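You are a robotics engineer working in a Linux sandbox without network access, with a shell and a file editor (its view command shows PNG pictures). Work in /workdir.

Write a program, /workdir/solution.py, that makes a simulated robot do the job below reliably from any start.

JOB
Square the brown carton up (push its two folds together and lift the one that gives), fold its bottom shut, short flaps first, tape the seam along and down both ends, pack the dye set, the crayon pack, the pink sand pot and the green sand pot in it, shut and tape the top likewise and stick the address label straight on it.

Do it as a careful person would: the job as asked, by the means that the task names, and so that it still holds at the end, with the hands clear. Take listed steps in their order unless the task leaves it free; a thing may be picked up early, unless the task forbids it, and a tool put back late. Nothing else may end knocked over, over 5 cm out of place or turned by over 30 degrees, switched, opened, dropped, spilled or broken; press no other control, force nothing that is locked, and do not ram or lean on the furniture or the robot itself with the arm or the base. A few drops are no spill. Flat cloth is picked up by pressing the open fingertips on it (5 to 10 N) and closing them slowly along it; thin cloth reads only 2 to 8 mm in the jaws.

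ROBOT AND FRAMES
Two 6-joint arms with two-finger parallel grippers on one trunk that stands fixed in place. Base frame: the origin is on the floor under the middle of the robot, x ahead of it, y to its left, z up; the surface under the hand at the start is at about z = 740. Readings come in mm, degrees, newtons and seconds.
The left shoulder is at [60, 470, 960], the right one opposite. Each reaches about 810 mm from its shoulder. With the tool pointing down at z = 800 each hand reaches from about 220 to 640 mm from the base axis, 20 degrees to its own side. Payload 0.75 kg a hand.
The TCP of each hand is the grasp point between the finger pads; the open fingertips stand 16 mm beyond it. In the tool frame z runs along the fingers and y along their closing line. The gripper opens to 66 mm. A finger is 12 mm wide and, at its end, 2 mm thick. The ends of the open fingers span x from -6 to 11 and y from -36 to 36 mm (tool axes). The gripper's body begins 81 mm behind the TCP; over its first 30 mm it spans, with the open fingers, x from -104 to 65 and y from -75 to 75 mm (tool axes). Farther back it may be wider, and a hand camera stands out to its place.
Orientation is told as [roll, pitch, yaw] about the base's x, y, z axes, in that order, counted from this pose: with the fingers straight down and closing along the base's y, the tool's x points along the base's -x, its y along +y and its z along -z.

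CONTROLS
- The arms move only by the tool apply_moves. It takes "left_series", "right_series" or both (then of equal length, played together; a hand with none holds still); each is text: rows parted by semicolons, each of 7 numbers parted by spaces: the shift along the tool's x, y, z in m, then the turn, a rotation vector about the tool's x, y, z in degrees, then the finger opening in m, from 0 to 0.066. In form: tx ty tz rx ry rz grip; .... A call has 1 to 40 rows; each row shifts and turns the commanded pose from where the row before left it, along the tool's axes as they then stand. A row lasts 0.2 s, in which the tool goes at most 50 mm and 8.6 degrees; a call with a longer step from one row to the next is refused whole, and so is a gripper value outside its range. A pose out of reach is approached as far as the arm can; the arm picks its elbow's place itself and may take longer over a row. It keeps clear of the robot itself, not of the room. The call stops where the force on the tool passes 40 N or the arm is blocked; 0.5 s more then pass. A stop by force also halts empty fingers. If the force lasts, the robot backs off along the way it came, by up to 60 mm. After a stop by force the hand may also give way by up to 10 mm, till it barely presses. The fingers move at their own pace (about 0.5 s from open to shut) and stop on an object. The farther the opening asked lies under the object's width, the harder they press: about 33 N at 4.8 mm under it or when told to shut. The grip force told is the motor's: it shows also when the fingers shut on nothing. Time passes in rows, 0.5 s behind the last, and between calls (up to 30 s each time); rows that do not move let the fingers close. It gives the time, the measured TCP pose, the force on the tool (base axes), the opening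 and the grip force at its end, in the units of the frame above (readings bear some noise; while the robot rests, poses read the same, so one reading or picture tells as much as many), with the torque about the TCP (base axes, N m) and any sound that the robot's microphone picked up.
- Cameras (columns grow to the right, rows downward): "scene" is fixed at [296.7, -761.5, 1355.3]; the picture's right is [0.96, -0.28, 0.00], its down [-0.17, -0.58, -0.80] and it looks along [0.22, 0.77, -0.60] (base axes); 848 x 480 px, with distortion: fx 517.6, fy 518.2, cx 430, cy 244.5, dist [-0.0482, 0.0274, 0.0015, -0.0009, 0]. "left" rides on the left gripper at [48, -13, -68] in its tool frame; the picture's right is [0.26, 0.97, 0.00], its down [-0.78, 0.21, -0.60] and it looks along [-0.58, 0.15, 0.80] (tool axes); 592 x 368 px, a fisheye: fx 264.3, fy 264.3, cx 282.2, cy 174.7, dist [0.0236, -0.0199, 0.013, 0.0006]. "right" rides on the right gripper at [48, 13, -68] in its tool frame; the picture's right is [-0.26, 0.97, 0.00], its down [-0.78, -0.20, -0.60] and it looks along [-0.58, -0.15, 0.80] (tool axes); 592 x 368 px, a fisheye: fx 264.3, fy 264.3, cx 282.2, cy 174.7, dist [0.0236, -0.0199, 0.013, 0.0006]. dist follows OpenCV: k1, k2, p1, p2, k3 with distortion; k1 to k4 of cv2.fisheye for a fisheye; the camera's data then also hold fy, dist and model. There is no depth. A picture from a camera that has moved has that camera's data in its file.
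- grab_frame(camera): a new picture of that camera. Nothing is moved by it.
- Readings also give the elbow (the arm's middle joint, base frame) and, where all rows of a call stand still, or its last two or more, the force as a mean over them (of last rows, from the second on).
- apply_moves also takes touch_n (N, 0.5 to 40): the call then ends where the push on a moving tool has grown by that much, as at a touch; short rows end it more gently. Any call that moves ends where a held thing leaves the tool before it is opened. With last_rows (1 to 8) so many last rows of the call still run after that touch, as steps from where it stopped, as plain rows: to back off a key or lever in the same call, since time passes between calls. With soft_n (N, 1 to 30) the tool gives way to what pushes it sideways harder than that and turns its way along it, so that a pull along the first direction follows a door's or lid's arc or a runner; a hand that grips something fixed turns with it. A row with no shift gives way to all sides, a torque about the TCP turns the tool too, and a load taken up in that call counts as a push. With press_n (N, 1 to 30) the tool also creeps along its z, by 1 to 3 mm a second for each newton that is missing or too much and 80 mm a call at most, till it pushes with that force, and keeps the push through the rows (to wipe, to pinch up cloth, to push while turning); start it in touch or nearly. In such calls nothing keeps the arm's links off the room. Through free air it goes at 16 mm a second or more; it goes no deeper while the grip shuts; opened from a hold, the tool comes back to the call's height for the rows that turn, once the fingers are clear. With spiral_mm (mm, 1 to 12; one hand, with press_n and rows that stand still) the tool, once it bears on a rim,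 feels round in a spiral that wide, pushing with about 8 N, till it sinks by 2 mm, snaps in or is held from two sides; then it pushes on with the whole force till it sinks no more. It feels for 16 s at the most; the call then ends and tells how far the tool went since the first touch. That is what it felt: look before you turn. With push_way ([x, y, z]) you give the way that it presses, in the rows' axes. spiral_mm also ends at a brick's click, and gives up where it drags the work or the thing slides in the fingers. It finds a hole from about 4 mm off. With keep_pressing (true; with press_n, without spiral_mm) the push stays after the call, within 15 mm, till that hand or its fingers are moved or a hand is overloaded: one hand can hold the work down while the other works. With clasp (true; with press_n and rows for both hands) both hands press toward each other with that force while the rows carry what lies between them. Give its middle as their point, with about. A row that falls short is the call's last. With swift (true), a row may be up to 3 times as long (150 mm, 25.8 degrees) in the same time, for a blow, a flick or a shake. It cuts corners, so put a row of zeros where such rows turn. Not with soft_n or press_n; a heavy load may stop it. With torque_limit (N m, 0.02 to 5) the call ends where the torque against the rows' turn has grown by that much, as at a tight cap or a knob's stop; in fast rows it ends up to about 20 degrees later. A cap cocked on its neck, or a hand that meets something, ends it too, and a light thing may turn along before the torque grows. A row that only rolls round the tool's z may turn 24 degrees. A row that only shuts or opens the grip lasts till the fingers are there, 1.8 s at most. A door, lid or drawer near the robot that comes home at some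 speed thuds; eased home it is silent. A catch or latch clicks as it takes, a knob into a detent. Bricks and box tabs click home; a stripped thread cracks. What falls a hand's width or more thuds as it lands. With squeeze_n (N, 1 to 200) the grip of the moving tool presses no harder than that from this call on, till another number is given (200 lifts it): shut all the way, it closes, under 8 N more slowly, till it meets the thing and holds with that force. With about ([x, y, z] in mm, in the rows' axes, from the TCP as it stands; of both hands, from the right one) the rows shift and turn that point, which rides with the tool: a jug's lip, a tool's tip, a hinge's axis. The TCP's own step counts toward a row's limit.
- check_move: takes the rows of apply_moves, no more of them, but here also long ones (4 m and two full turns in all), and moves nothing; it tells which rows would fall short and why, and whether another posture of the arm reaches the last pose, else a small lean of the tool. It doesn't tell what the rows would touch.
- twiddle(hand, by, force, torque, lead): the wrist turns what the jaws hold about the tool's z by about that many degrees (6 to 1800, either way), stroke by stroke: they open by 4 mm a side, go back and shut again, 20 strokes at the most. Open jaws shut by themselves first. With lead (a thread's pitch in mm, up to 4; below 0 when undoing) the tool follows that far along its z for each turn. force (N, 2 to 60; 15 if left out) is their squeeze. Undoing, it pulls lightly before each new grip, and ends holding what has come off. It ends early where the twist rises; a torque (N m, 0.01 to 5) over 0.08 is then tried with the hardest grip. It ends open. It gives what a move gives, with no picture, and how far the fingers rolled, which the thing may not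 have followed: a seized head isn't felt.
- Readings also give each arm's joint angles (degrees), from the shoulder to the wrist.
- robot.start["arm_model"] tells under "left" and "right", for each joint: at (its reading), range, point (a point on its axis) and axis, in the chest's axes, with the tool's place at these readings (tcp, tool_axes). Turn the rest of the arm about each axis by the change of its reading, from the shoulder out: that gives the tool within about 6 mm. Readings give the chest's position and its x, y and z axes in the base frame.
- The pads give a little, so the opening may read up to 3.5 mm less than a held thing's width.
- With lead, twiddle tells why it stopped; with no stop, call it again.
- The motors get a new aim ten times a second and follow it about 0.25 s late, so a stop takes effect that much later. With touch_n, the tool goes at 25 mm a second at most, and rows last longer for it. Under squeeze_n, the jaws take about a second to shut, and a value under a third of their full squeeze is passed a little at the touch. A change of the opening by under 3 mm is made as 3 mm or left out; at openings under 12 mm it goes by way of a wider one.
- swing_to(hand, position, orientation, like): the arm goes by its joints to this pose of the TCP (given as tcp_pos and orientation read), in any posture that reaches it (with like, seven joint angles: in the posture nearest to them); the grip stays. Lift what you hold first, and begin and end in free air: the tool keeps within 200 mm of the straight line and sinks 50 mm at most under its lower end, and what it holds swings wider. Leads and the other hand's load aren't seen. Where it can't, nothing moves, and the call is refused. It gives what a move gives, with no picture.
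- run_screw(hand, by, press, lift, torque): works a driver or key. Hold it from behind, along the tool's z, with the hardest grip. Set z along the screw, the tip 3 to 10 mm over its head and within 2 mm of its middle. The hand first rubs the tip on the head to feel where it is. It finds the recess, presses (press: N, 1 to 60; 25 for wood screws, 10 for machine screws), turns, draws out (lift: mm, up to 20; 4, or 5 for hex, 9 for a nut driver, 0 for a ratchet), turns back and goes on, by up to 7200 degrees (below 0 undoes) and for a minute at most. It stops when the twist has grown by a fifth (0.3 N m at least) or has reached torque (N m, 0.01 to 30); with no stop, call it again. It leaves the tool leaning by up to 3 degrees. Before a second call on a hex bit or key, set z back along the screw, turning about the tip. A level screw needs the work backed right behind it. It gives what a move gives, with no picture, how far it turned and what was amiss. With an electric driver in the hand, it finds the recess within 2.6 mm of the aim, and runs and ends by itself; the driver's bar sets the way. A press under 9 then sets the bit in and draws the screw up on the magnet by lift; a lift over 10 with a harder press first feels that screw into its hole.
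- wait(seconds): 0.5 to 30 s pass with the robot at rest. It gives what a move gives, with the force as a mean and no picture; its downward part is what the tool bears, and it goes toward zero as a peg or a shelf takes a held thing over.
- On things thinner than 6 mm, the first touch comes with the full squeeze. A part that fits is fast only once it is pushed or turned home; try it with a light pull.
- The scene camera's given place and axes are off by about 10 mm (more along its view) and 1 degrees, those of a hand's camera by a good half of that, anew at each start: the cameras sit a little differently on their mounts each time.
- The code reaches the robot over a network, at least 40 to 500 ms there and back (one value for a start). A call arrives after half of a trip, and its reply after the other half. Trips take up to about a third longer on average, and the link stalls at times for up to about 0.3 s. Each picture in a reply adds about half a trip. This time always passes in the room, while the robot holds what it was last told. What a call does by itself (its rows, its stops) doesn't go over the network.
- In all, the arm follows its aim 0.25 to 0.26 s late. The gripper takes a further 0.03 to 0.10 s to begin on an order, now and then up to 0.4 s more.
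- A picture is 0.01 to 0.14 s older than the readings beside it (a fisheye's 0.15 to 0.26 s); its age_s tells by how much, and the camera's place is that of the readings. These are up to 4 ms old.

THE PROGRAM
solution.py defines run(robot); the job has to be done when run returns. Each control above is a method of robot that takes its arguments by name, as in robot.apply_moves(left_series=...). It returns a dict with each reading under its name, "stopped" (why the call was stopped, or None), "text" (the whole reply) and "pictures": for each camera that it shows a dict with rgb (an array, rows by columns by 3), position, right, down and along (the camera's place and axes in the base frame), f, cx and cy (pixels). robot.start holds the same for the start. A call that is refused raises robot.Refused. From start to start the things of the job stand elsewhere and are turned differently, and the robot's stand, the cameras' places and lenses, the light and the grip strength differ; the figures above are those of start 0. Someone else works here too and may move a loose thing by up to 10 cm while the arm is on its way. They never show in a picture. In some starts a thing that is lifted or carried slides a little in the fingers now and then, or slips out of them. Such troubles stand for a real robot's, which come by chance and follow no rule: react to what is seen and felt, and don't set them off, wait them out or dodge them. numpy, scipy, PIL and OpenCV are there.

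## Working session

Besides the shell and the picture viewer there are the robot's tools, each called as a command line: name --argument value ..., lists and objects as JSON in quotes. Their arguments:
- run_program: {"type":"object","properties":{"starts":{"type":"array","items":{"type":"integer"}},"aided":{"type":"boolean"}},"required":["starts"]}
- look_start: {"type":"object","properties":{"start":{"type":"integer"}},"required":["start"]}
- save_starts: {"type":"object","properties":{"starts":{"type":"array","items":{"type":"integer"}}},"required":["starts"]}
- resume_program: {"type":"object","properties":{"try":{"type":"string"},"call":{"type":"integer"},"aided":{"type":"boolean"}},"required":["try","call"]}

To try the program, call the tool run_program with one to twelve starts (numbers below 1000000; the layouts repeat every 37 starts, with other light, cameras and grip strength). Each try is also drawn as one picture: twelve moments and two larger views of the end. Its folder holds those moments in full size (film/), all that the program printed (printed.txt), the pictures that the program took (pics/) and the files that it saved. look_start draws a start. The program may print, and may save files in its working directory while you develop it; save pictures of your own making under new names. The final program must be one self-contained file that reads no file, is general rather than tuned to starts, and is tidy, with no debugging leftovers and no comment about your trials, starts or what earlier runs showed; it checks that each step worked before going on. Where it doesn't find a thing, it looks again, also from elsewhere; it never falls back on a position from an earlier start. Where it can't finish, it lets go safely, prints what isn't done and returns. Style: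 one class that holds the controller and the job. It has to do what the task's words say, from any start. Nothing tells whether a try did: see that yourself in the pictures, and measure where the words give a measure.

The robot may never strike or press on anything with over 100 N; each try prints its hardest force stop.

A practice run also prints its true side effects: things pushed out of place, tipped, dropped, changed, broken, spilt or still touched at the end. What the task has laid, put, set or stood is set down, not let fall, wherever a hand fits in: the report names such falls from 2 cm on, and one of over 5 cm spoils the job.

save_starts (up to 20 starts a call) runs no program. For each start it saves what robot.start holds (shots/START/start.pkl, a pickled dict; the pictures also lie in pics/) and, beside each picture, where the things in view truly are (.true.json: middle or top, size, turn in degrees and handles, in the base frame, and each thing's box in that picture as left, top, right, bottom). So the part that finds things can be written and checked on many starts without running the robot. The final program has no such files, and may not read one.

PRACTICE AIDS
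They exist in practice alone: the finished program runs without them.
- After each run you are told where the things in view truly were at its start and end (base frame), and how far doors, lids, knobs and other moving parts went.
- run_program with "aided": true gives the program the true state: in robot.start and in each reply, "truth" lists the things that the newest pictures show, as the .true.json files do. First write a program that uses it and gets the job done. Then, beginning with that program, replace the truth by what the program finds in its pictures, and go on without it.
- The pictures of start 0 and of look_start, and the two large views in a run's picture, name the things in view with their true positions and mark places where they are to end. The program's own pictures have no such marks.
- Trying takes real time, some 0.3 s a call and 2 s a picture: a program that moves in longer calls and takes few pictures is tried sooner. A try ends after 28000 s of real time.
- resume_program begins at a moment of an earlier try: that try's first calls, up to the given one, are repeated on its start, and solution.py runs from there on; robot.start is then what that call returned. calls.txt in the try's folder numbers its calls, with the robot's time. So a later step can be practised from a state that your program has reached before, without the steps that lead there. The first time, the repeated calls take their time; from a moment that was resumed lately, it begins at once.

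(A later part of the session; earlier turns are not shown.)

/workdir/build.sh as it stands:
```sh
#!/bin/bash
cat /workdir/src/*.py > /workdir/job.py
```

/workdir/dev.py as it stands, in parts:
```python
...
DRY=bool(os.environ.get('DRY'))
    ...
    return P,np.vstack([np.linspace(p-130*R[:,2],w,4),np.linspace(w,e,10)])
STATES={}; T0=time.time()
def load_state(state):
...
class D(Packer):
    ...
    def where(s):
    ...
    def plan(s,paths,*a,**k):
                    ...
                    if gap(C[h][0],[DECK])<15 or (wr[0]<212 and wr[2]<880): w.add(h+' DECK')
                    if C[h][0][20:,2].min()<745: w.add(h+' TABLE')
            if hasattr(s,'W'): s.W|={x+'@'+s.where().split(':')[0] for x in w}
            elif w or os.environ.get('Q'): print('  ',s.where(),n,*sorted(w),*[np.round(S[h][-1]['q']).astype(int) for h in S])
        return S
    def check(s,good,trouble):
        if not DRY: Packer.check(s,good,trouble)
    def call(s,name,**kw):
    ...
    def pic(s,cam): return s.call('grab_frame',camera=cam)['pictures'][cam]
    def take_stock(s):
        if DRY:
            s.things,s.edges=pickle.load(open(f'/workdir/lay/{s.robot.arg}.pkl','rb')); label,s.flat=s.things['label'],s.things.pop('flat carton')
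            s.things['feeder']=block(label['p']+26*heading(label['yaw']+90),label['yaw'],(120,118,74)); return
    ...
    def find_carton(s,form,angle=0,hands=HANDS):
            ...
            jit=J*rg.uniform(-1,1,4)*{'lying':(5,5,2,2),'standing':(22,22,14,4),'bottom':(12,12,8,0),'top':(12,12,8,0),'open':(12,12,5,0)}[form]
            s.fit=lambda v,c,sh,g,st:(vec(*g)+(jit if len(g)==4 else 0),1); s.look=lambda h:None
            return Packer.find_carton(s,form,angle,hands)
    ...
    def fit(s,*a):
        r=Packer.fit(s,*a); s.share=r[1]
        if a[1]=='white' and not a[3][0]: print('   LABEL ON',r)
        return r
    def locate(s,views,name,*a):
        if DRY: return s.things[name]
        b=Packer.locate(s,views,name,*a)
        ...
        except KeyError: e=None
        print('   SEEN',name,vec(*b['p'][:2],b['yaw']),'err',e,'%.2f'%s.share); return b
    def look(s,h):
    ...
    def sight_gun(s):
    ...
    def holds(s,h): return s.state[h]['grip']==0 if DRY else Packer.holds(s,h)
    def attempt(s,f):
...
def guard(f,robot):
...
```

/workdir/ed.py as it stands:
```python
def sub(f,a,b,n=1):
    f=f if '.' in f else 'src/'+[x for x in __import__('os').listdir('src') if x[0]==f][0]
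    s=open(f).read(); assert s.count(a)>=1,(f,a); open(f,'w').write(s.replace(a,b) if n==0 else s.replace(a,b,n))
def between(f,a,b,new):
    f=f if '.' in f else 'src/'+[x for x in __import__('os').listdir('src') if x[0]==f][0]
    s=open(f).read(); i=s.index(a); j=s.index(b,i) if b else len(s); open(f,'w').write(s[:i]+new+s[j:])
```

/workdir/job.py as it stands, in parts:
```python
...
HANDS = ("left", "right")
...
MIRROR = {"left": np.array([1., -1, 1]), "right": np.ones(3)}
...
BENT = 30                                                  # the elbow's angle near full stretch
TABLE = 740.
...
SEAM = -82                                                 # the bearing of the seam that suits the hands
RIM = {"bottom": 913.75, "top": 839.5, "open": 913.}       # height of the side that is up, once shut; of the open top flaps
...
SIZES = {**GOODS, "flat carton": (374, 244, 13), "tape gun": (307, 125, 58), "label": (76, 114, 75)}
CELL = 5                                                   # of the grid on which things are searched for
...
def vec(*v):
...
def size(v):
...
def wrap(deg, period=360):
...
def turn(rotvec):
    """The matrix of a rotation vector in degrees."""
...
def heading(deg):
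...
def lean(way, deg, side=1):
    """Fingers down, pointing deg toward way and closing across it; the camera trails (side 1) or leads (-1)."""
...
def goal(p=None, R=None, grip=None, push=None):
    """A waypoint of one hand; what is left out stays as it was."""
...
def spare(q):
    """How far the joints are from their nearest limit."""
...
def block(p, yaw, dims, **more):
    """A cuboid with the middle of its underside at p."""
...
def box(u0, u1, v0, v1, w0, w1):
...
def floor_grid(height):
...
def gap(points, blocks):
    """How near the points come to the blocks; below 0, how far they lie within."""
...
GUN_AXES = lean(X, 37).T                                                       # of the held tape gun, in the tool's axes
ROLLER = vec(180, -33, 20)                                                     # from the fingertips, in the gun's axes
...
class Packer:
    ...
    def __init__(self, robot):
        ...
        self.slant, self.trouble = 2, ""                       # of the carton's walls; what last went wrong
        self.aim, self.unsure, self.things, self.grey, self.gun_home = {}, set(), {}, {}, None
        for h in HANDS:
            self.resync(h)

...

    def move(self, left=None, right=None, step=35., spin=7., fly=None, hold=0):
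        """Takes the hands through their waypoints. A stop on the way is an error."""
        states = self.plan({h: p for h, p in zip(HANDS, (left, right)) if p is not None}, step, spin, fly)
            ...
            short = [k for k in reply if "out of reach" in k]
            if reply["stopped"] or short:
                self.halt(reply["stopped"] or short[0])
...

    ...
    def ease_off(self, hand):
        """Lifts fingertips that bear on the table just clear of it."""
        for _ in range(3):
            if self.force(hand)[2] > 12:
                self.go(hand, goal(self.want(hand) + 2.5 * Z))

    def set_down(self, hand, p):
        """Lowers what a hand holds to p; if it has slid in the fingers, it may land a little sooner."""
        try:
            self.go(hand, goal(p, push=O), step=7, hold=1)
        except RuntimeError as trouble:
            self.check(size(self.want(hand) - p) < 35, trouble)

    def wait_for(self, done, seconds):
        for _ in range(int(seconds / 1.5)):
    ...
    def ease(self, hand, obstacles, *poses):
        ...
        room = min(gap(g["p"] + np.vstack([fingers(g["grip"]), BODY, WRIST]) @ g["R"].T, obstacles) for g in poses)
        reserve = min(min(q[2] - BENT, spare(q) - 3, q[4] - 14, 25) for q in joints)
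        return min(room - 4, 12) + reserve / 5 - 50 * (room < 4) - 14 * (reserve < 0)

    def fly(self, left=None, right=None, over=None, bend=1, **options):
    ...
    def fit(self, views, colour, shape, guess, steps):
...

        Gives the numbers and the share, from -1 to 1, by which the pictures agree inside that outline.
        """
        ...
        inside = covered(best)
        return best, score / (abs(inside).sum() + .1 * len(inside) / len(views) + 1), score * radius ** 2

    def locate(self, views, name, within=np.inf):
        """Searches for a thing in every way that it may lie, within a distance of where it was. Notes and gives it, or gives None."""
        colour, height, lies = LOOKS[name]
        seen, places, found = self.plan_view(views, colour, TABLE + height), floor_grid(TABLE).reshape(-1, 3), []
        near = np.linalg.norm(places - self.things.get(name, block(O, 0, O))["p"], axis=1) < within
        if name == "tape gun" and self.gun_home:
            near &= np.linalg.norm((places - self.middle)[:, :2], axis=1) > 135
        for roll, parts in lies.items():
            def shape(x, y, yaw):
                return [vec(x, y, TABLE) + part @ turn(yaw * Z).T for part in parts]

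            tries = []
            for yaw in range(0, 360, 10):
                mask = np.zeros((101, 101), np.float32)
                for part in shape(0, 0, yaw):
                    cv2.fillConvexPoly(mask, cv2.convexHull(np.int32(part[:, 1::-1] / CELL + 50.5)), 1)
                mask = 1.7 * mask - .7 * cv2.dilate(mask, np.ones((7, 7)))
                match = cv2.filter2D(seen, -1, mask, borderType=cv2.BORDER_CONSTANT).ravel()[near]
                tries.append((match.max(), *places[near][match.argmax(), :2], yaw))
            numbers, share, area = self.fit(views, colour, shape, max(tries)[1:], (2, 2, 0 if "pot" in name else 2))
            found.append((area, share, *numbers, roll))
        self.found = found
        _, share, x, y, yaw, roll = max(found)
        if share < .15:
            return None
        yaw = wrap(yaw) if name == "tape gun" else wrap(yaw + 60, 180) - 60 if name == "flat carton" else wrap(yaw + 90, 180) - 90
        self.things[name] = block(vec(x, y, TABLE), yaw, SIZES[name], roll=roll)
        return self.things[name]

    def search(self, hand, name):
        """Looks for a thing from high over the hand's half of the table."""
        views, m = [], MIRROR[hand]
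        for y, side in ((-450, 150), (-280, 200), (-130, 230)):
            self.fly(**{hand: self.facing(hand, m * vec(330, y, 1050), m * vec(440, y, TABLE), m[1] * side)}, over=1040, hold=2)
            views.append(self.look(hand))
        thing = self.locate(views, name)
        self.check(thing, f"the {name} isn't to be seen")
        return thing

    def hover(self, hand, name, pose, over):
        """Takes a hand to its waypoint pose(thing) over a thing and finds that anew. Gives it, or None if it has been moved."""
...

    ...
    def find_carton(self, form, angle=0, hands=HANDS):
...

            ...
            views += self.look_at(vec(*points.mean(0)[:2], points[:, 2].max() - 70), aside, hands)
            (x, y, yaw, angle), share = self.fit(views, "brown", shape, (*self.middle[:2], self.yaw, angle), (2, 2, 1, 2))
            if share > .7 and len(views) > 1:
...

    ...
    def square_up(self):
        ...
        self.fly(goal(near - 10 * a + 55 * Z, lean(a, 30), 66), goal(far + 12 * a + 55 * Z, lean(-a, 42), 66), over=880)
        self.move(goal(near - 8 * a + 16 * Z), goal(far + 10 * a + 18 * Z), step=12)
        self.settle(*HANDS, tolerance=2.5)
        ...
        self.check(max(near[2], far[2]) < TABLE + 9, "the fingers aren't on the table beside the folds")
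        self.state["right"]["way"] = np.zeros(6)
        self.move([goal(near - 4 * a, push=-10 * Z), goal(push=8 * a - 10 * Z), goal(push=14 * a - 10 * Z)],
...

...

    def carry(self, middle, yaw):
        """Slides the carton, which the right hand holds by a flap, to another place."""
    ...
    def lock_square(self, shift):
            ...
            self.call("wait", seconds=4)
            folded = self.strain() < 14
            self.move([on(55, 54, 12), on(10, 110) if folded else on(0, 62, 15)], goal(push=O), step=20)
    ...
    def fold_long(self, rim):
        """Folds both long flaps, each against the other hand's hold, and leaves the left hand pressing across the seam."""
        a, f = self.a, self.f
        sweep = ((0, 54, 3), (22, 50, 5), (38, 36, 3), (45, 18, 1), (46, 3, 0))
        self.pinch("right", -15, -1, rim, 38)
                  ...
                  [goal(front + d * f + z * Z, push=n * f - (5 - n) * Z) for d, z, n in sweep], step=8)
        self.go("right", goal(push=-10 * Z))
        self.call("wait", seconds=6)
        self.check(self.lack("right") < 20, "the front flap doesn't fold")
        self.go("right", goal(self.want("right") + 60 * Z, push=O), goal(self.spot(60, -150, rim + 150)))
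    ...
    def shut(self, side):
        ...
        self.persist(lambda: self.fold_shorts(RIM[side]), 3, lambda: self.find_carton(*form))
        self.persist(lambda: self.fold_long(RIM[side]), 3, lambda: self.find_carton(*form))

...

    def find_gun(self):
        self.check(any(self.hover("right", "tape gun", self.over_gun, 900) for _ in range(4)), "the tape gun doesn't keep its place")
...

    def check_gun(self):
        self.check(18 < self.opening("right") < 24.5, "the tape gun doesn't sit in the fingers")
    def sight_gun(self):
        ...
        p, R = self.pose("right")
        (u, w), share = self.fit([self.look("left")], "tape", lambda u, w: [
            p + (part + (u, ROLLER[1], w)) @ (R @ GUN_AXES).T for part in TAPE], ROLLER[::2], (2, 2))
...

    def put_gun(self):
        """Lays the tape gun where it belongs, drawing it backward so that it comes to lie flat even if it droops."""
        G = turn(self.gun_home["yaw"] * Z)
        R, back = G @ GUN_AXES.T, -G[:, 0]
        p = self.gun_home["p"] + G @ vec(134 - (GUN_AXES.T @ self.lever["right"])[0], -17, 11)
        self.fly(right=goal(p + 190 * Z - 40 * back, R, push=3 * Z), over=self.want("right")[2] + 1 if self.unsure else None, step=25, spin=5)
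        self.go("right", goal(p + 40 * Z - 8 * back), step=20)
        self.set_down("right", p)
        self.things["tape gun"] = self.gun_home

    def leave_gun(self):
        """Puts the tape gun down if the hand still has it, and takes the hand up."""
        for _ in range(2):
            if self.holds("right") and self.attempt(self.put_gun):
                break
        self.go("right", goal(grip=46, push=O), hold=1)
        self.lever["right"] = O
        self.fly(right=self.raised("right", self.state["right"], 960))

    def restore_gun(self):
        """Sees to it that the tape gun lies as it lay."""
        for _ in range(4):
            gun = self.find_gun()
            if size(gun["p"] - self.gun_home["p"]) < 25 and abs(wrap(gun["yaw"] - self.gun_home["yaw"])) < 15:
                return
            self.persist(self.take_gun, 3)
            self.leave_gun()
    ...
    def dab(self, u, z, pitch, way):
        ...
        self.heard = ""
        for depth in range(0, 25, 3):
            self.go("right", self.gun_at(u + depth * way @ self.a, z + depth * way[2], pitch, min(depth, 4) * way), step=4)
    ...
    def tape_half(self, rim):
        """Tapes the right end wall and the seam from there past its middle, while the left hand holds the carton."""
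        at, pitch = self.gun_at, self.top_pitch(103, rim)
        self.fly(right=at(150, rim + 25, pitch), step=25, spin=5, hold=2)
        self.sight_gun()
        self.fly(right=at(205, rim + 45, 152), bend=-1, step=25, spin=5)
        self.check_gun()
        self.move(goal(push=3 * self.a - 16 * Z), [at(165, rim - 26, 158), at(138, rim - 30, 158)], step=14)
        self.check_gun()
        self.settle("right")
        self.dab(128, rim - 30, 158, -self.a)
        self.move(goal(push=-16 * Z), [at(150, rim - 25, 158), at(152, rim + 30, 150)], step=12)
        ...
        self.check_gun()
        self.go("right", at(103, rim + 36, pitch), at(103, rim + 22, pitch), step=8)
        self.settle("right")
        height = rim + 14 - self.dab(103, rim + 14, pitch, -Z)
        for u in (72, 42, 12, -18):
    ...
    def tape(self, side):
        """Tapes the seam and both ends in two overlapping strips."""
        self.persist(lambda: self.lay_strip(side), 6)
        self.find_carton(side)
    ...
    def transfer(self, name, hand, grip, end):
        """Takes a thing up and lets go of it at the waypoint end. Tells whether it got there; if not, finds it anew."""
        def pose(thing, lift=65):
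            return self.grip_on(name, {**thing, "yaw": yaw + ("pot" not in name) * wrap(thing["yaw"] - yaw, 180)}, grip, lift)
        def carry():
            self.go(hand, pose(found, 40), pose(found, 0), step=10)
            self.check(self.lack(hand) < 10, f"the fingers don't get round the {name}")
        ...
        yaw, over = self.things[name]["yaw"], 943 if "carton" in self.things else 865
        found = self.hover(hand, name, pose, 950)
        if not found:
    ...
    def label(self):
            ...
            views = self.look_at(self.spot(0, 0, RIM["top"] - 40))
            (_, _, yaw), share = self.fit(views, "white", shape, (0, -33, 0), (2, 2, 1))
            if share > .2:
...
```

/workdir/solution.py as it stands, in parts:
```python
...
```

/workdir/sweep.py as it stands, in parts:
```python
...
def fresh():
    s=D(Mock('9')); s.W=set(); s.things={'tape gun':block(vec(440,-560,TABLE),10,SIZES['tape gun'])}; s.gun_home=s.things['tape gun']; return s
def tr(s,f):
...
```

```bash
cd /workdir && L=$(grep -n "front + d \* f" runs/083_start20/solution.py job.py | head -1); echo $L | cut -c1-60; for s in 3 4 6 9 11 17 20 26 33 34; do grep -E "lock_square" runs/083_start$s/log.txt | sed -n 5,6p | cut -c1-150 | tail -2 | head -1; done; for s in 3 4 6 9 11 17 26 33 34; do grep -E "fold_long:8(1[5-9]|2.|3.|4.|5.|6.|7.|8.|9.)" runs/083_start$s/log.txt | awk '/ l .* r /' | cut -c1-170; done
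```

```text
job.py:912: [goal(front + d NOTES.md __pycache__ build.sh ca
[137|259] lock_square:865 l 388,53,903 e -0,-1,3 g36 F6 r 455,-14,958 e -3,5,-1 g2 F12   | 376,-4,864 y-80 t90 lbf105 lw87
[134|258] lock_square:865 l 358,14,903 e -0,1,4 g36 F7 r 425,-55,957 e -3,4,-1 g2 F6   | 354,-50,864 y-81 t90 lbf106 lw87
[129|295] lock_square:865 l 388,52,904 e -0,-1,4 g36 F6 r 454,-13,958 e -5,6,-1 g2 F9   | 374,-7,864 y-81 t90 lbf104 lw87
[104|212] lock_square:865 l 388,52,904 e 0,-2,5 g36 F7 r 457,-15,956 e -1,4,-3 g3 F2   | 373,-8,864 y-80 t90 lbf105 lw87
[141|299] lock_square:865 l 358,12,903 e 0,-2,3 g36 F7 r 425,-56,960 e -3,3,1 g2 F5   | 340,-47,864 y-80 t90 lbf106 lw87
[141|333] lock_square:865 l 402,52,931 e 14,-1,32 g36 F29 r 459,-18,959 e 1,1,0 g2 F5   | 376,-14,864 y-80 t90 btf4 lbf75 lw90
[104|203] lock_square:865 l 401,52,930 e 13,-2,31 g36 F27 r 458,-16,958 e -1,3,-1 g2 F3   | 382,-13,864 y-80 t90 lbf73 lw88
[126|242] lock_square:865 l 389,52,905 e 1,-1,5 g36 F6 r 455,-15,959 e -4,4,1 g2 F8   | 377,-4,864 y-79 t90 lbf104 lw87
[138|268] lock_square:865 l 380,52,906 e 2,-2,6 g36 F6 r 444,-16,954 e -5,3,-4 g2 F5   | 360,-4,865 y-80 t90 lbf103 lw87
[129|237] lock_square:865 l 389,53,907 e 1,-0,7 g36 F8 r 454,-14,957 e -4,5,-1 g2 F12   | 375,-9,864 y-80 t90 lbf104 lw87
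```

```bash
cd /workdir && ./lg2 083_start12 148 154 150 | head -9; echo; for s in 3 4 6 9 11 17 26 33 34 20; do grep -E "fold_long:901" runs/083_start$s/log.txt | cut -c1-170; done;  ./lg2 083_start20 160 168 150
```

```text
[150|273] square_up:769 l 367,8,883 e -3,-2,3 g66 F3 r 370,-370,880 e 0,-0,-0 g66 F4  
[151|276] square_up:769 l 407,8,795 e 1,1,0 g66 F3 r 450,-382,795 e -1,1,-0 g66 F2  
[152|277] square_up:770 l 408,7,754 e 1,2,-2 g66 F7 r 451,-379,759 e 1,1,1 g66 F5  
[153|278] square_up:771 l 406,3,757 e -1,-2,1 g66 F3  
[154|280] square_up:772 l 406,2,743 e -0,-1,2 g66 F9 r 451,-380,749 e 1,-1,7 g66 F24  
TROUBLE 154 the fingers aren't on the table beside the folds ['open_up:1448', 'square_up:774']

[179|359] fold_long:901 l 408,73,917 e 3,-1,3 g0 F22 r 344,9,920 e -3,8,6 g0 F11   | 392,4,864 y-76 t90 bbf90 btf4 fbf86 lbf95 lw87 rbf95
[449|920] fold_long:901 l 409,71,843 e -3,-4,3 g0 F21 r 348,10,845 e -0,4,4 g0 F10   | 382,0,790 y95 t90 bbf90 btf90 fbf90 ftf90 lbf90 ltf91 lw87 rbf90 rtf93
[176|358] fold_long:901 l 377,35,915 e 2,0,2 g0 F21 r 315,-36,919 e -2,4,4 g0 F11   | 368,-46,864 y-76 t90 bbf90 fbf89 lbf95 lw87 rbf94
[427|915] fold_long:901 l 380,32,842 e -2,-2,2 g0 F21 r 319,-35,844 e -1,1,4 g0 F10   | 362,-52,790 y98 t90 bbf90 btf90 fbf90 ftf90 lbf90 ltf91 lw87 rbf90 rtf94
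[171|411] fold_long:901 l 407,73,915 e 1,-1,1 g0 F22 r 347,5,921 e 0,4,6 g0 F11   | 394,-2,864 y-75 t90 bbf90 fbf86 lbf92 lw87 rbf95
[421|1052] fold_long:901 l 408,76,841 e -3,-2,1 g0 F18 r 353,13,846 e 5,4,5 g0 F13   | 388,-1,790 y99 t90 bbf90 btf90 fbf90 ftf90 lbf90 ltf91 lw87 rbf90 rtf94
[146|320] fold_long:901 l 407,73,917 e 2,-1,3 g0 F21 r 345,6,921 e -3,5,6 g0 F12   | 388,0,864 y-74 t90 bbf90 btf4 fbf88 lbf95 lw87 rbf95
[389|883] fold_long:901 l 406,66,842 e -5,-5,2 g0 F23 r 348,4,844 e 0,2,4 g0 F11   | 374,-10,790 y96 t90 bbf90 btf90 fbf90 ftf90 lbf90 ltf91 lw87 rbf90 rtf94
[183|408] fold_long:901 l 379,33,916 e 3,-1,3 g0 F22 r 315,-35,919 e -2,5,4 g0 F11   | 356,-42,864 y-75 t90 bbf90 fbf90 lbf95 lw87 rbf95
[400|928] fold_long:901 l 382,33,843 e -3,-2,3 g0 F23 r 324,-31,844 e 2,3,4 g0 F10   | 349,-42,790 y95 t90 bbf90 btf90 fbf90 ftf90 lbf90 ltf91 lw87 rbf90 rtf94
[186|463] fold_long:901 l 407,71,917 e 2,-3,3 g0 F24 r 348,4,919 e 1,4,5 g0 F11   | 382,-2,864 y-77 t90 bbf90 btf4 fbf89 lbf97 lw87 rbf95
[168|344] fold_long:901 l 404,73,916 e -1,-1,2 g0 F22 r 347,6,923 e -1,5,8 g0 F12   | 391,6,864 y-75 t90 bbf90 fbf84 lbf96 lw87 rbf95
[409|875] fold_long:901 l 407,73,842 e -6,-2,2 g0 F24 r 348,12,845 e 2,3,5 g0 F10   | 378,3,790 y94 t90 bbf90 btf90 fbf90 ftf90 lbf90 ltf91 lw87 rbf90 rtf94
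[180|372] fold_long:901 l 398,73,917 e 3,-1,3 g0 F19 r 332,5,920 e -5,4,5 g0 F14   | 376,4,864 y-76 t90 bbf90 fbf88 lbf94 lw87 rbf94
[397|858] fold_long:901 l 400,70,843 e -0,-5,3 g0 F23 r 337,6,844 e 0,1,4 g0 F13   | 366,-6,790 y98 t90 bbf90 btf90 fbf90 ftf90 lbf90 ltf91 lw87 rbf90 rtf94
[171|335] fold_long:901 l 405,75,916 e -0,0,2 g0 F22 r 345,7,922 e -3,6,7 g0 F11   | 393,-2,864 y-74 t90 bbf90 fbf85 lbf96 lw87 rbf95
[386|793] fold_long:901 l 403,78,842 e -5,-0,2 g0 F21 r 347,9,844 e 2,1,3 g0 F11   | 383,-4,790 y100 t90 bbf90 btf90 fbf90 ftf90 lbf90 ltf94 lw88 rbf90 rtf94
[173|372] fold_long:901 l 421,81,914 e 16,6,-0 g0 F19 r 333,9,920 e -15,8,6 g0 F19   | 417,6,862 y-72 t91 bbf90 fbf25 ftf-8 lbf95 lw87 rbf95
[160|344] pinch:826 r 473,-106,1018 e 3,-3,-1 g40 F3  
[161|346] pinch:826 r 308,-51,1019 e -1,1,-0 g50 F8  
[162|348] pinch:827 r 304,-7,957 e 2,-1,-1 g50 F7  
[163|349] pinch:828 r 305,-5,958 e 3,1,-1 g2 F4   | 386,-6,864 y-82 t90 lbf97 lw87 rbf95
[164|350] fold_long:890 r 305,-5,958 e 3,1,-1 g2 F7   | 388,-6,864 y-82 t90 lbf97 lw87 rbf95
[165|351] fold_long:892 l 400,69,1017 e 1,-2,-2 g0 F10  
[166|356] fold_long:892 l 482,84,1015 e 3,-1,-2 g0 F7  
[167|357] fold_long:893 l 481,84,965 e 4,-1,-1 g0 F3  
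[168|361] fold_long:894 l 401,70,918 e 2,-3,4 g0 F11   | 386,-4,864 y-81 t90 bbf90 lbf97 lw87 rbf95
```

```bash
cd /workdir && export OMP_NUM_THREADS=1 && cat > t.py <<'E'
from ed import *
# ---- finding
between('f','    def locate(','    def hover(','''    def locate(self, views, name, within=np.inf):
        """Searches for a thing, anywhere and however it lies, or near where it was. Notes and gives it as a block, or gives None."""
        colour, height, lies = LOOKS[name]
        seen, places, found = self.plan_view(views, colour, TABLE + height), floor_grid(TABLE).reshape(-1, 3), []
        was, gun, yaws = self.things.get(name, block(O, 0, O)), name == "tape gun", range(0, 360, 10)
        near = (np.linalg.norm(places - was["p"], axis=1) < within) & (places[:, 1] < (-100 if gun else np.inf))
        if gun and within < np.inf:
            lies, yaws = {0: lies[0]}, was["yaw"] + np.arange(-40, 41, 10)
        for roll, parts in lies.items():
            def shape(x, y, yaw):
                return [vec(x, y, TABLE) + part @ turn(yaw * Z).T for part in parts]

            tries = []
            for yaw in yaws:
                mask = np.zeros((101, 101), np.float32)
                for part in shape(0, 0, yaw):
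                    cv2.fillConvexPoly(mask, cv2.convexHull(np.int32(part[:, 1::-1] / CELL + 50.5)), 1)
                mask = 1.7 * mask - .7 * cv2.dilate(mask, np.ones((7, 7)))
                match = cv2.filter2D(seen, -1, mask, borderType=cv2.BORDER_CONSTANT).ravel()[near]
                tries.append((match.max(), *places[near][match.argmax(), :2], yaw))
            numbers, share, score = self.fit(views, colour, shape, max(tries)[1:], (2, 2, 0 if "pot" in name else 2))
            found.append((score, share, *numbers, roll))
        _, share, x, y, yaw, roll = max(found)
        if share < (.35 if gun else .15):
            return None
        yaw = wrap(yaw) if gun else wrap(yaw + 60, 180) - 60 if name == "flat carton" else wrap(yaw + 90, 180) - 90
        self.things[name] = block(vec(x, y, TABLE), yaw, SIZES[name], roll=roll)
        return self.things[name]

    def search(self, hand, name):
        """Looks for a thing from high over the hand's half of the table, and from other places if that doesn't show it."""
        views, m = [], MIRROR[hand]
        for stands in (((440, -560, 160), (250, -430, 180), (440, -300, 200), (400, -150, 220)),
                       ((300, -620, 200), (520, -440, 220), (280, -250, 150))):
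            for x, y, side in stands:
                self.fly(**{hand: self.facing(hand, m * vec(330, y, 1050), m * vec(x, y, TABLE), m[1] * side)}, over=1040, hold=2)
                views.append(self.look(hand))
            if self.locate(views, name):
                return self.things[name]
        raise RuntimeError(f"the {name} isn't to be seen")

''')
sub('f',', score * radius ** 2',', score')
sub('f','Gives the numbers and the share, from -1 to 1, by which the pictures agree inside that outline.','Gives the numbers, the share (from -1 to 1) by which the pictures agree inside that outline, and the sum of that.')
sub('f','(x, y, yaw, angle), share = ','(x, y, yaw, angle), share, _ = ')
sub('i','(_, _, yaw), share = ','(_, _, yaw), share, _ = ')
# ---- arm
sub('d','''fly=None, hold=0):
        """Takes the hands through their waypoints. A stop on the way is an error."""''','''fly=None, hold=0, tries=3):
        """Takes the hands through their waypoints. A stop on the way is an error; a flight that goes astray is planned anew."""''')
sub('d','''            if reply["stopped"] or short:''','''            if short and not reply["stopped"] and fly is not None and tries > 1:
                for h in states:
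                    self.resync(h)
                    self.take_aim(h)
                return self.move(left, right, step, spin, fly, hold, tries - 1)
            if reply["stopped"] or short:''')
sub('c','self.gun_home = {}, set(), {}, {}, None','self.gun_home = {}, set(), {}, {}, None\n        self.trail, self.creased = [], False                   # the held tape gun\'s way out; whether the back flap is folded')
# ---- gun
between('h','    def find_gun(','    def check_gun(','''    def fetch_gun(self, gun):
        """Hangs the fallen tape gun from its butt and draws it out on its plate, near its place."""
        roll, home, along = gun["roll"], self.gun_home, heading(gun["yaw"])
        butt = gun["p"] + turn(gun["yaw"] * Z) @ turn(LIES[roll][0] * Y) @ turn(roll * X) @ vec(-118, -17, 0)
        butt[2] = TABLE + 8
        end = vec(np.clip(home["p"][0] - 150, 280, 320), home["p"][1] - 30, TABLE + 9)

        def take(tilt, side):
            return [goal(butt + lift * Z, lean(along, tilt, side), 60) for lift in (200, 50, 0)]

        def draw(yaw, side):
            way = heading(yaw)
            path = [goal(end + ahead * way + up * Z, lean(way, tilt, -side if roll == 180 else side))
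                    for ahead, up, tilt in ((345, 285, 35), (172, 247, 32), (100, 205, 28), (48, 148, 22), (14, 80, 16), (0, 0, 12))]
            return path + [goal(end + 16 * Z, turn(-.55 * roll * way) @ path[-1]["R"], 0)] * (abs(roll) == 90)

        def ease(tilt, side, yaw):
            joints = [self.solve("right", g["p"], g["R"], bend=1) for g in draw(yaw, side)]
            laying = -99 if any(q is None for q in joints) else min(min(spare(q), q[2] - BENT, 12) for q in joints)
            return self.ease("right", obstacles, *take(tilt, side)) + laying + tilt / 8 - abs(yaw - home["yaw"]) / 8

        obstacles = self.others("tape gun") + [self.outline(0, 950, 8)]
        tilt, side, yaw = max(product((25, 10, -5, -20), (1, -1), home["yaw"] + vec(0, -15, 15, -30)), key=lambda how: ease(*how))
        above, *down = take(tilt, side)
        self.fly(right=above, over=1000)
        self.go("right", *down, step=14)
        self.ease_off("right")
        self.go("right", goal(grip=0), hold=1)
        self.check(self.holds("right"), "the fallen tape gun isn't in the fingers")
        first, *path = draw(yaw, side)
        self.fly(right=goal(butt + 290 * Z, push=3 * Z), step=15)
        self.fly(right=first, step=20, spin=4)
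        self.go("right", *path, step=12, spin=4, hold=1)
        self.go("right", goal(grip=66, push=O), hold=3)
        self.fly(right=goal(self.want("right") - 110 * self.state["right"]["R"][:, 2]), step=20)

    def recover_gun(self):
        """Unless the tape gun is known to lie handily on its plate, searches for it and lays it so."""
        for _ in range(6):
            gun = self.things.get("tape gun") or self.search("right", "tape gun")
            home = self.gun_home or gun
            if not gun["roll"] and size(gun["p"] - home["p"]) < 150 and abs(wrap(gun["yaw"] - home["yaw"])) < 42:
                return
            del self.things["tape gun"]
            if not self.attempt(lambda: self.fetch_gun(gun)):
                self.let_go()
        raise RuntimeError("the tape gun can't be picked up again")

    def find_gun(self):
        for _ in range(5):
            self.recover_gun()
            if self.hover("right", "tape gun", self.over_gun, 900):
                return self.things["tape gun"]
        raise RuntimeError("the tape gun doesn't keep its place")

    def take_gun(self):
        """Takes the tape gun by its handle and lifts it a little, so that the butt comes to rest against the hand."""
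        gun = self.find_gun()
        self.gun_home, above = self.gun_home or gun, self.over_gun(gun, 70, 0, 28, 46)
        del self.things["tape gun"]
        self.fly(right=above, bend=1 if self.solve("right", above["p"], above["R"], bend=-1) is None else -1)
        self.go("right", self.over_gun(gun, 0, 0, 28, 46), step=18)
        self.ease_off("right")
        self.go("right", goal(grip=0), hold=1)
        self.check_gun()
        self.lever["right"] = GUN_AXES @ ROLLER
        self.go("right", goal(self.want("right") + 30 * Z, push=3 * Z), goal(self.want("right") + 65 * Z, lean(heading(gun["yaw"]), 37)), step=12)
        self.check_gun()

''')
sub('h','(u, w), share = ','(u, w), share, _ = ')
between('h','    def put_gun(','    def restore_gun(','''    def put_gun(self):
        """Carries the tape gun back the way it came and lays it where it belongs, drawing it backward in case it droops."""
        G = turn(self.gun_home["yaw"] * Z)
        R, back = G @ GUN_AXES.T, -G[:, 0]
        p = self.gun_home["p"] + G @ vec(134 - (GUN_AXES.T @ self.lever["right"])[0], -17, 11)
        if "right" in self.unsure:
            self.take_aim("right")
        while self.trail:
            self.fly(right=self.trail.pop(), bend=-1, step=25, spin=5)
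            self.check(self.holds("right"), "the tape gun has slipped out")
        self.fly(right=goal(p + 70 * Z - 20 * back, R, push=3 * Z), bend=0, step=25, spin=5)
        self.go("right", goal(p + 40 * Z - 8 * back), step=15)
        self.set_down("right", p)
        self.check(self.holds("right"), "the tape gun has slipped out")
        self.things["tape gun"] = self.gun_home

    def leave_gun(self):
        """Puts the tape gun down if the hand still has it, and takes the hand up."""
        for _ in range(2):
            if self.holds("right") and self.attempt(self.put_gun):
                break
        self.go("right", goal(grip=46, push=O), hold=1)
        self.lever["right"], self.trail = O, []
        self.fly(right=self.raised("right", self.state["right"], 900), bend=0)

''')
between('h','        at, pitch = self.gun_at','        self.move(goal(push=3','''        at, pitch = self.gun_at, self.top_pitch(103, rim)
        flat = turn((self.yaw + 180) * Z) @ GUN_AXES.T
        for pose in (goal(self.spot(200, 15, TABLE + 100) - flat @ self.lever["right"], flat, push=3 * Z), at(195, rim + 52, 153)):
            self.fly(right=pose, bend=-1, step=25, spin=5, hold=2)
            self.trail.append(pose)
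            self.check_gun()
        self.sight_gun()
''')
sub('h','[at(165, rim - 26, 158), at(138, rim - 30, 158)]','[at(170, rim - 26, 158), at(141, rim - 30, 158)]')
sub('h','self.dab(128, rim - 30','self.dab(131, rim - 30')
sub('h','for depth in range(0, 25, 3)','for depth in range(0, 28, 3)')
sub('h','at(103, rim + 22, pitch), step=8','at(103, rim + 25, pitch), step=8')
sub('h','height = rim + 14 - self.dab(103, rim + 14,','height = rim + 17 - self.dab(103, rim + 17,')
between('h','        self.persist(lambda: self.lay_strip(side), 6)',None,'''        for second in (False, True):
            if second:
                self.find_carton(side)
                self.spin_carton(RIM[side], self.yaw - SEAM + 180)
            self.persist(lambda: self.lay_strip(side), 8, self.recover_gun)
            self.recover_gun()
''')
# ---- carton
between('g','        self.move(goal(near - 8 * a + 16 * Z)','        self.state["right"]["way"]','''        for _ in range(3):
            self.move(goal(near - 8 * a + 16 * Z), goal(far + 10 * a + 18 * Z), step=12)
            self.settle(*HANDS, tolerance=2.5)
            self.move(goal(near - 7 * a + Z), goal(far + 9 * a + 2 * Z), step=4)
            heights = [self.pose(h)[0][2] for h in HANDS]
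            on_top = [z > TABLE + 7.5 for z in heights]
            if not any(on_top):
                break
            near, far = near - 7 * on_top[0] * a, far + 7 * on_top[1] * a
        near[2], far[2] = heights
        self.check(max(heights) < TABLE + 9, "the fingers aren't on the table beside the folds")
''')
sub('g','folded = self.strain() < 14','folded = self.pose("left")[0][2] - self.want("left")[2] < 17')
between('g','        sweep = ((0, 54, 3)','        self.go("right", goal(push=-10 * Z))','''        def sweep(*stations):
            self.move([goal(push=-18 * Z - .8 * n * f) for _, _, n in stations],
                      [goal(front + d * f + z * Z, push=n * f - max(5 - n, 0) * Z) for d, z, n in stations], step=8)

        back, front, held = self.spot(-80, 77, rim - 2), self.spot(-12, -77, rim - 2), not self.creased
        if held:
            self.pinch("right", -15, -1, rim, 38)
            self.go("right", goal(push=2 * f - 6 * Z))
        self.fly(goal(back + 35 * f + 105 * Z, lean(a, 48), 0), over=rim + 105)
        self.go("left", goal(back + 32 * f + 55 * Z), step=20)
        self.go("left", *[goal(back - d * f + z * Z, push=-n * f - (5 - n) * Z)
                          for d, z, n in ((0, 54, 3), (22, 50, 5), (38, 36, 3), (45, 18, 1), (46, 3, 0))], step=8)
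        self.check(self.wait_for(lambda: self.lack("left") < 20, 9), "the back flap doesn't fold")
        self.creased = True
        self.go("left", goal(back - 40 * f + 2 * Z, lean(a, 24)), goal(push=-18 * Z))
        if held:
            self.unpinch("right")
        else:
            self.fly(right=goal(front - 35 * f + 98 * Z, lean(-a, 43)), over=rim + 105)
        self.go("right", goal(front - 35 * f + 98 * Z, grip=0), goal(front - 30 * f + 58 * Z), step=20)
        sweep((0, 58, 3), (25, 55, 5), (42, 44, 4))
        for push in (7, 10):
            if self.strain() > 16:
                sweep((44, 46, push), (46, 40, push))
                self.call("wait", seconds=2)
        sweep((53, 26, 2), (51, 3, 0))
''')
sub('g','''        a, f = self.a, self.f
        def sweep''','''        def sweep''')
sub('g','''        back, front, held =''','''        a, f = self.a, self.f
        back, front, held =''')
sub('g','''self.check(self.lack("right") < 20, "the front flap doesn't fold")''','''self.check(self.lack("right") < 20 and self.strain() < 26, "the front flap doesn't fold")''')
sub('g','''        self.persist(lambda: self.fold_long(''','''        self.creased = False
        self.persist(lambda: self.fold_long(''')
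# ---- goods
between('i','        def pose(thing, lift=65):','        def carry','''        def pose(thing, lift=65, back=0):
            lying = {**thing, "yaw": yaw + ("pot" not in name) * wrap(thing["yaw"] - yaw, 180)}
            return self.grip_on(name, lying, grip - vec(0, 0, back, 0), lift)

''')
sub('i','self.go(hand, pose(found, 40), pose(found, 0), step=10)','self.go(hand, pose(found), pose(found, 40), pose(found, 0), step=10)')
sub('i','''        found = self.hover(hand, name, pose, 950)''','''        behind = next((back for back in (55, 30) if "pot" not in name
                       and self.ease(hand, self.others(name), pose(self.things[name], 65, back)) > -3), 0)
        found = self.hover(hand, name, lambda thing: pose(thing, 65, behind), 950)''')
sub('j','''        except RuntimeError as trouble:
            self.trouble''','''        except Exception as trouble:
            self.trouble''')
# ---- dev
sub('dev.py',"(vec(*g)+(jit if len(g)==4 else 0),1)","(vec(*g)+(jit if len(g)==4 else 0),1,1)")
sub('dev.py',"r=Packer.fit(s,*a); s.share=r[1]","r=Packer.fit(s,*a); s.share=r[1]; s.fits=getattr(s,'fits',[])[-3:]+['%d/%.2f'%(r[2]/100,r[1])]")
sub('dev.py',"'err',e,'%.2f'%s.share); return b","'err',e,*(('roll',b['roll'],'tilt',s.T.get('red tape gun',{}).get('tilt'),*s.fits) if name=='tape gun' and not a else ('%.2f'%s.share,))); return b")
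sub('dev.py',"if DRY: return s.things[name]","if DRY: return s.things.setdefault(name,s.gun_home)")
sub('dev.py',"pickle.load(open(f'/workdir/lay/{s.robot.arg}.pkl','rb'));","pickle.load(open(f'/workdir/lay/{s.robot.arg}.pkl','rb')); s.things['tape gun']['roll']=0;")
sub('sweep.py',"SIZES['tape gun'])}","SIZES['tape gun'],roll=0)}")
sub('dev.py',"                    if C[h][0][20:,2].min()<745: w.add(h+' TABLE')","""                    if C[h][0][20:,2].min()<745: w.add(h+' TABLE')
                    if h=='right' and s.lever[h].any() and not s.where().startswith(('take_gun','set_down','leave_gun')):
                        P=S[h][i]['p']+GP@(S[h][i]['R']@GUN_AXES).T
                        if P[:,2].min()<TABLE+22: w.add('GUN LOW %d'%((P[:,2].min()-TABLE)//5*5))
                        if gap(P,s.others())<30: w.add('GUN NEAR THING')""")
sub('dev.py',"STATES={}","GP=np.vstack(GUN+[box(-42,135,-58,24,-29,-29)[:6]])-vec(-39,-17,-20)\nSTATES={}")
E
python3 t.py && bash build.sh && JIT=1 python3 plan.py 9 0 3 4 7 9 11 12 20
```

```text
0 PLACE [ 445.9 -213.8 -104. ] -> [ 440. -140.  -90.] STATION [380. -10.   0.] 30 parks 3 16s GUN LOW 10@tape_half; GUN LOW 20@tape_half; GUN LOW 5@dab; GUN LOW 5@tape_half; HN 0@sweep
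3 PLACE [ 473. -321.  -67.] -> [ 420. -180.  -90.] STATION [380. -10.   0.] 30 parks 4 17s GUN LOW 10@tape_half; GUN LOW 20@tape_half; GUN LOW 5@dab; GUN LOW 5@tape_half; HN 0@sweep
4 PLACE [ 488. -203.   13.] -> [ 380. -180.  -83.] STATION [350. -50.   0.] 50 parks 3 16s GUN LOW 10@tape_half; GUN LOW 20@tape_half; GUN LOW 5@dab; GUN LOW 5@tape_half; HN 0@sweep; left DECK@spin_carton; right DECK@dab; right DECK@spin_carton; right DECK@stand_up; right DECK@tape_half; right SINGULAR@drag
7 PLACE [406. -34. -55.] -> [400. -60. -90.] STATION [380. -10.   0.] 30 parks 2 15s GUN LOW 10@tape_half; GUN LOW 20@tape_half; GUN LOW 5@dab; GUN LOW 5@tape_half; HN 0@sweep; right DECK@stand_up; right SINGULAR@take_gun
9 PLACE [ 438.  -141.5  -93. ] -> [440. -80. -90.] STATION [380. -10.   0.] 30 parks 2 16s GUN LOW 10@tape_half; GUN LOW 20@tape_half; GUN LOW 5@dab; GUN LOW 5@tape_half; HN 0@sweep
11 PLACE [ 379. -254.  -57.] -> [ 400. -200.  -83.] STATION [350. -50.   0.] 50 parks 5 18s GUN LOW 10@tape_half; GUN LOW 20@tape_half; GUN LOW 5@dab; GUN LOW 5@tape_half; HN 0@sweep; left DECK@spin_carton; right DECK@spin_carton; right SINGULAR@stand_up
12 PLACE [ 391. -266.  -83.] -> [ 420. -180.  -83.] STATION [380. -40.   0.] 60 parks 5 18s GUN LOW 10@tape_half; GUN LOW 20@tape_half; GUN LOW 5@dab; GUN LOW 5@tape_half; HN 0@sweep; right SINGULAR@stand_up
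20 PLACE [ 473.5 -175.5  -94. ] -> [ 440. -120.  -90.] STATION [380. -10.   0.] 30 parks 2 15s GUN LOW 10@tape_half; GUN LOW 20@tape_half; GUN LOW 5@dab; GUN LOW 5@tape_half; HN 0@sweep; left LIMIT@take_label
```

```bash
cd /workdir && export OMP_NUM_THREADS=1 && python3 - <<'E'
import pickle,numpy as np
print([(i,int(T['flat carton']['p'][1]),*np.int32(T['tape gun']['p'][:2]).tolist()) for i in range(37) for T,e in [pickle.load(open(f'lay/{i}.pkl','rb'))] if T['flat carton']['p'][1]>-110])
E
cat > solution.py <<'E'
import sys; sys.path.insert(0,'/workdir')
from dev import *
def job(robot):
    s=D(robot); s.take_stock(); s.set_carton(vec(380,-10),SEAM)
    for k,(u,z,pitch) in enumerate(((195,890,153),(230,900,200),(200,870,110),(200,965,153))):
        print('DROP',k); s.take_gun(); flat=turn((s.yaw+180)*Z)@GUN_AXES.T
        s.fly(right=goal(s.spot(200,15,TABLE+100)-flat@s.lever['right'],flat,push=3*Z),bend=-1,step=25,spin=5)
        g=s.gun_at(u,z,min(pitch,170))
        if pitch==200: R=turn(-35*s.a*-1)@g['R']; g=goal(g['p']+30*Z,R if s.solve('right',g['p']+30*Z,R,bend=-1) is not None else g['R'])
        s.fly(right=g,bend=-1 if pitch>130 else 1,step=25,spin=5,hold=2)
        s.attempt(lambda:s.go('right',goal(grip=66,push=O),hold=4)); s.let_go(); s.pic('scene'); s.recover_gun()
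    s.restore_gun(); s.let_go()
def run(robot): guard(job,robot)
E
cat dry.py | tail -8; DRY=1 python3 - <<'E'
from sweep import *
rg=np.random.default_rng(0)
for k in range(24):
    s=fresh(); s.set_carton(vec(380,-10),SEAM); s.gun_home=block(vec(rg.choice([394,444,494,544]),rg.choice([-646,-546,-446]),TABLE),10,SIZES['tape gun'],roll=0); s.things={}
    s.fly(*map(s.rest,HANDS),over=1020)
    g=block(vec(rg.uniform(300,560),rg.uniform(-560,-340),TABLE),rg.uniform(-180,180),SIZES['tape gun'],roll=int(rg.choice([0,-90,90,180])))
    n=s.n; tr(s,lambda:s.fetch_gun(g)); print(g['p'][:2],round(g['yaw']),g['roll'],s.gun_home['p'][:2],s.n-n,s.W)
E
```

```text
[(7, -34, 440, -451), (15, -100, 500, -446)]
else:
  os.makedirs('/tmp/dry',exist_ok=True); os.chdir('/tmp/dry')
  m=Mock(sys.argv[1] if len(sys.argv)>1 else '9'); t0=m.r['time_s']
  try: runpy.run_path("/workdir/solution.py")["run"](m)
  except RuntimeError as e:
      import traceback; print("FAIL",e,[f"{x.name}:{x.lineno}" for x in traceback.extract_tb(e.__traceback__)][1:5])
  print('dry ok, time',m.r['time_s']-t0,file=sys.stderr)
  [ 370.1 -551. ] -174 0 [ 544. -546.] 11 {'right DECK@fetch_gun'}
[ 457.7 -399.5] 16 180 [ 544. -546.] 11 {'right DECK@fetch_gun'}
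[ 512.1 -559.4] 129 90 [ 494. -446.] 4 {'FAIL@fetch_gun right'}
[ 345.7 -370.1] 15 90 [ 394. -446.] 11 {'right SINGULAR@fetch_gun', 'right DECK@fetch_gun'}
[ 409.9 -553.8] -135 0 [ 394. -646.] 11 {'right DECK@fetch_gun'}
[ 460.  -475.6] 179 90 [ 494. -546.] 13 {'right SINGULAR@fetch_gun', 'right DECK@fetch_gun'}
[ 478.2 -416.9] 68 90 [ 544. -446.] 11 {'right SINGULAR@fetch_gun'}
[ 487.6 -444.4] -68 0 [ 444. -446.] 10 {'right SINGULAR@fetch_gun'}
[ 531.3 -354.5] -51 90 [ 444. -546.] 11 {'right SINGULAR@fetch_gun', 'right DECK@fetch_gun'}
[ 454.5 -485.7] -39 -90 [ 494. -646.] 10 set()
[ 359.1 -422.9] -150 -90 [ 444. -446.] 11 {'right SINGULAR@fetch_gun'}
[ 362.2 -367.2] -159 180 [ 544. -546.] 10 set()
[ 339.1 -460.9] 107 90 [ 494. -546.] 12 {'right SINGULAR@fetch_gun', 'right DECK@fetch_gun'}
[ 405.2 -516.3] -147 0 [ 394. -446.] 4 {'FAIL@fetch_gun right'}
[ 377.7 -412.2] -108 180 [ 494. -546.] 10 {'right DECK@fetch_gun'}
[ 327.4 -421.6] 154 -90 [ 544. -646.] 10 {'right DECK@fetch_gun'}
[ 548.2 -450. ] -27 180 [ 444. -546.] 10 {'right DECK@fetch_gun'}
[ 546.7 -458.8] 93 180 [ 494. -546.] 11 {'right DECK@fetch_gun'}
[ 437.6 -387.1] -31 -90 [ 444. -546.] 10 set()
[ 542.3 -534.7] 82 90 [ 494. -446.] 11 {'right SINGULAR@fetch_gun'}
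[ 551.7 -556.8] 131 0 [ 544. -446.] 4 {'FAIL@fetch_gun right'}
[ 338.7 -346. ] 140 180 [ 544. -446.] 10 {'right SINGULAR@fetch_gun'}
[ 424.8 -508.9] 109 0 [ 444. -446.] 10 {'right SINGULAR@fetch_gun'}
[ 440.1 -462.6] 155 -90 [ 544. -446.] 10 {'right SINGULAR@fetch_gun'}
```

```bash
cd /workdir && export OMP_NUM_THREADS=1 && cat > t.py <<'E'
from ed import *
sub('h','''            return [goal(butt + lift * Z, lean(along, tilt, side), 60) for lift in (200, 50, 0)]''',
'''            grip = goal(butt, lean(along, tilt, side), 60)
            return [self.raised("right", grip, TABLE + 300), {**grip, "p": butt + 130 * Z}, grip]''')
sub('h','(100, 205, 28), (48, 148, 22), (14, 80, 16), (0, 0, 12)','(100, 205, 24), (48, 148, 14), (14, 80, 4), (0, 0, -4)')
between('h','        def ease(tilt, side, yaw):','        obstacles =','''        def ease(tilt, side, yaw):
            return (self.ease("right", obstacles, *take(tilt, side)) + self.ease("right", [], *draw(yaw, side))
                    + tilt / 8 - abs(yaw - home["yaw"]) / 8)

''')
sub('h','''for ahead, up, tilt in (''','''for ahead, up, tilt in (''')
sub('h','''lean(way, tilt, -side if roll == 180 else side))''','''lean(way, tilt, -side if roll == 180 else side), 0)''')
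sub('h','''self.fly(right=goal(butt + 290 * Z, push=3 * Z), step=15)''','''self.fly(right=goal(above["p"], push=3 * Z), step=15)''')
sub('h','''self.go("right", *down, step=14)''','''self.go("right", *down, step=18)''')
E
python3 t.py; bash build.sh; cat > t2.py <<'E'
from sweep import *
rg=np.random.default_rng(0); from collections import Counter; C=Counter()
for k in range(80):
    s=fresh(); s.set_carton(vec(380,-10),SEAM); s.gun_home=block(vec(rg.choice([394,444,494,544]),rg.choice([-646,-546,-446]),TABLE),10,SIZES['tape gun'],roll=0); s.things={}
    s.fly(*map(s.rest,HANDS),over=1020)
    g=block(vec(rg.uniform(300,560),rg.uniform(-560,-340),TABLE),rg.uniform(-180,180),SIZES['tape gun'],roll=int(rg.choice([0,-90,90,180])))
    n=s.n; tr(s,lambda:s.fetch_gun(g)); C.update(s.W)
    if s.W-{'right SINGULAR@fetch_gun'}: print(g['p'][:2],round(g['yaw']),g['roll'],s.gun_home['p'][:2],s.n-n,s.W)
print(C)
E
DRY=1 python3 t2.py
```

```text
[ 460.  -475.6] 179 90 [ 494. -546.] 13 {'right SINGULAR@fetch_gun', 'right DECK@fetch_gun'}
[ 315.5 -476.2] -25 180 [ 394. -646.] 11 {'right DECK@fetch_gun'}
[ 329.3 -470.5] -180 90 [ 444. -546.] 13 {'right SINGULAR@fetch_gun', 'right DECK@fetch_gun'}
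[ 426.  -362.3] -149 90 [ 544. -646.] 13 {'right SINGULAR@fetch_gun', 'right DECK@fetch_gun'}
Counter({'right DECK@fetch_gun': 4, 'right SINGULAR@fetch_gun': 3})
```

```bash
cd /workdir && export OMP_NUM_THREADS=1 && cat > t.py <<'E'
from ed import *
sub('d','''        reserve = min(min(q[2] - BENT, spare(q) - 3, q[4] - 14, 25) for q in joints)
        return min(room - 4, 12) + reserve / 5 - 50 * (room < 4) - 14 * (reserve < 0)''','''        reserve = min(min(q[2] - BENT, spare(q) - 3, q[4] - 14, 25) for q in joints)
        unwinds = np.ptp(joints, axis=0).max() > 220
        return min(room - 4, 12) + reserve / 5 - 50 * (room < 4) - 14 * (reserve < 0) - 30 * unwinds''')
E
python3 t.py; bash build.sh; DRY=1 python3 t2.py;  grep -n "self.ease(" job.py | cut -c1-170
```

```text
[ 460.  -475.6] 179 90 [ 494. -546.] 13 {'right SINGULAR@fetch_gun', 'right DECK@fetch_gun'}
[ 315.5 -476.2] -25 180 [ 394. -646.] 11 {'right DECK@fetch_gun'}
[ 329.3 -470.5] -180 90 [ 444. -546.] 13 {'right SINGULAR@fetch_gun', 'right DECK@fetch_gun'}
Counter({'right DECK@fetch_gun': 3, 'right SINGULAR@fetch_gun': 2})
994:            return (self.ease("right", obstacles, *take(tilt, side)) + self.ease("right", [], *draw(yaw, side))
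1237:        return max((self.ease(hand, obstacles, self.grip_on(name, thing, grip), self.grip_on(name, thing, grip, 65))
1276:                       and self.ease(hand, self.others(name), pose(self.things[name], 65, back)) > -3), 0)
1309:            ease = self.ease(hand, others, self.grip_on(name, place, grip), self.grip_on(name, place, grip, 65))
1371:        return min(self.ease(hand, self.others("label") + [carton], *path[:3], path[-1]) + dip / 10,
1372:                   self.ease(hand, self.others(), *[self.on_label(hand, *at, hold) for at in ((38, 110), (84, 15), (170, 80))]) + 2,
1373:                   self.ease(OTHER[hand], [], *[self.on_label(hand, *at) for at in ((19, 0), (104, 60))]) + 6,
1511:        return (min(self.ease("left", fixed, goal(near, lean(a, 30), 66), goal(near + 11 * Z, lean(a, 52), 66)),
1512:                    self.ease("right", fixed, goal(far, lean(-a, 42), 66)), 4 * room - 8, 13)
```

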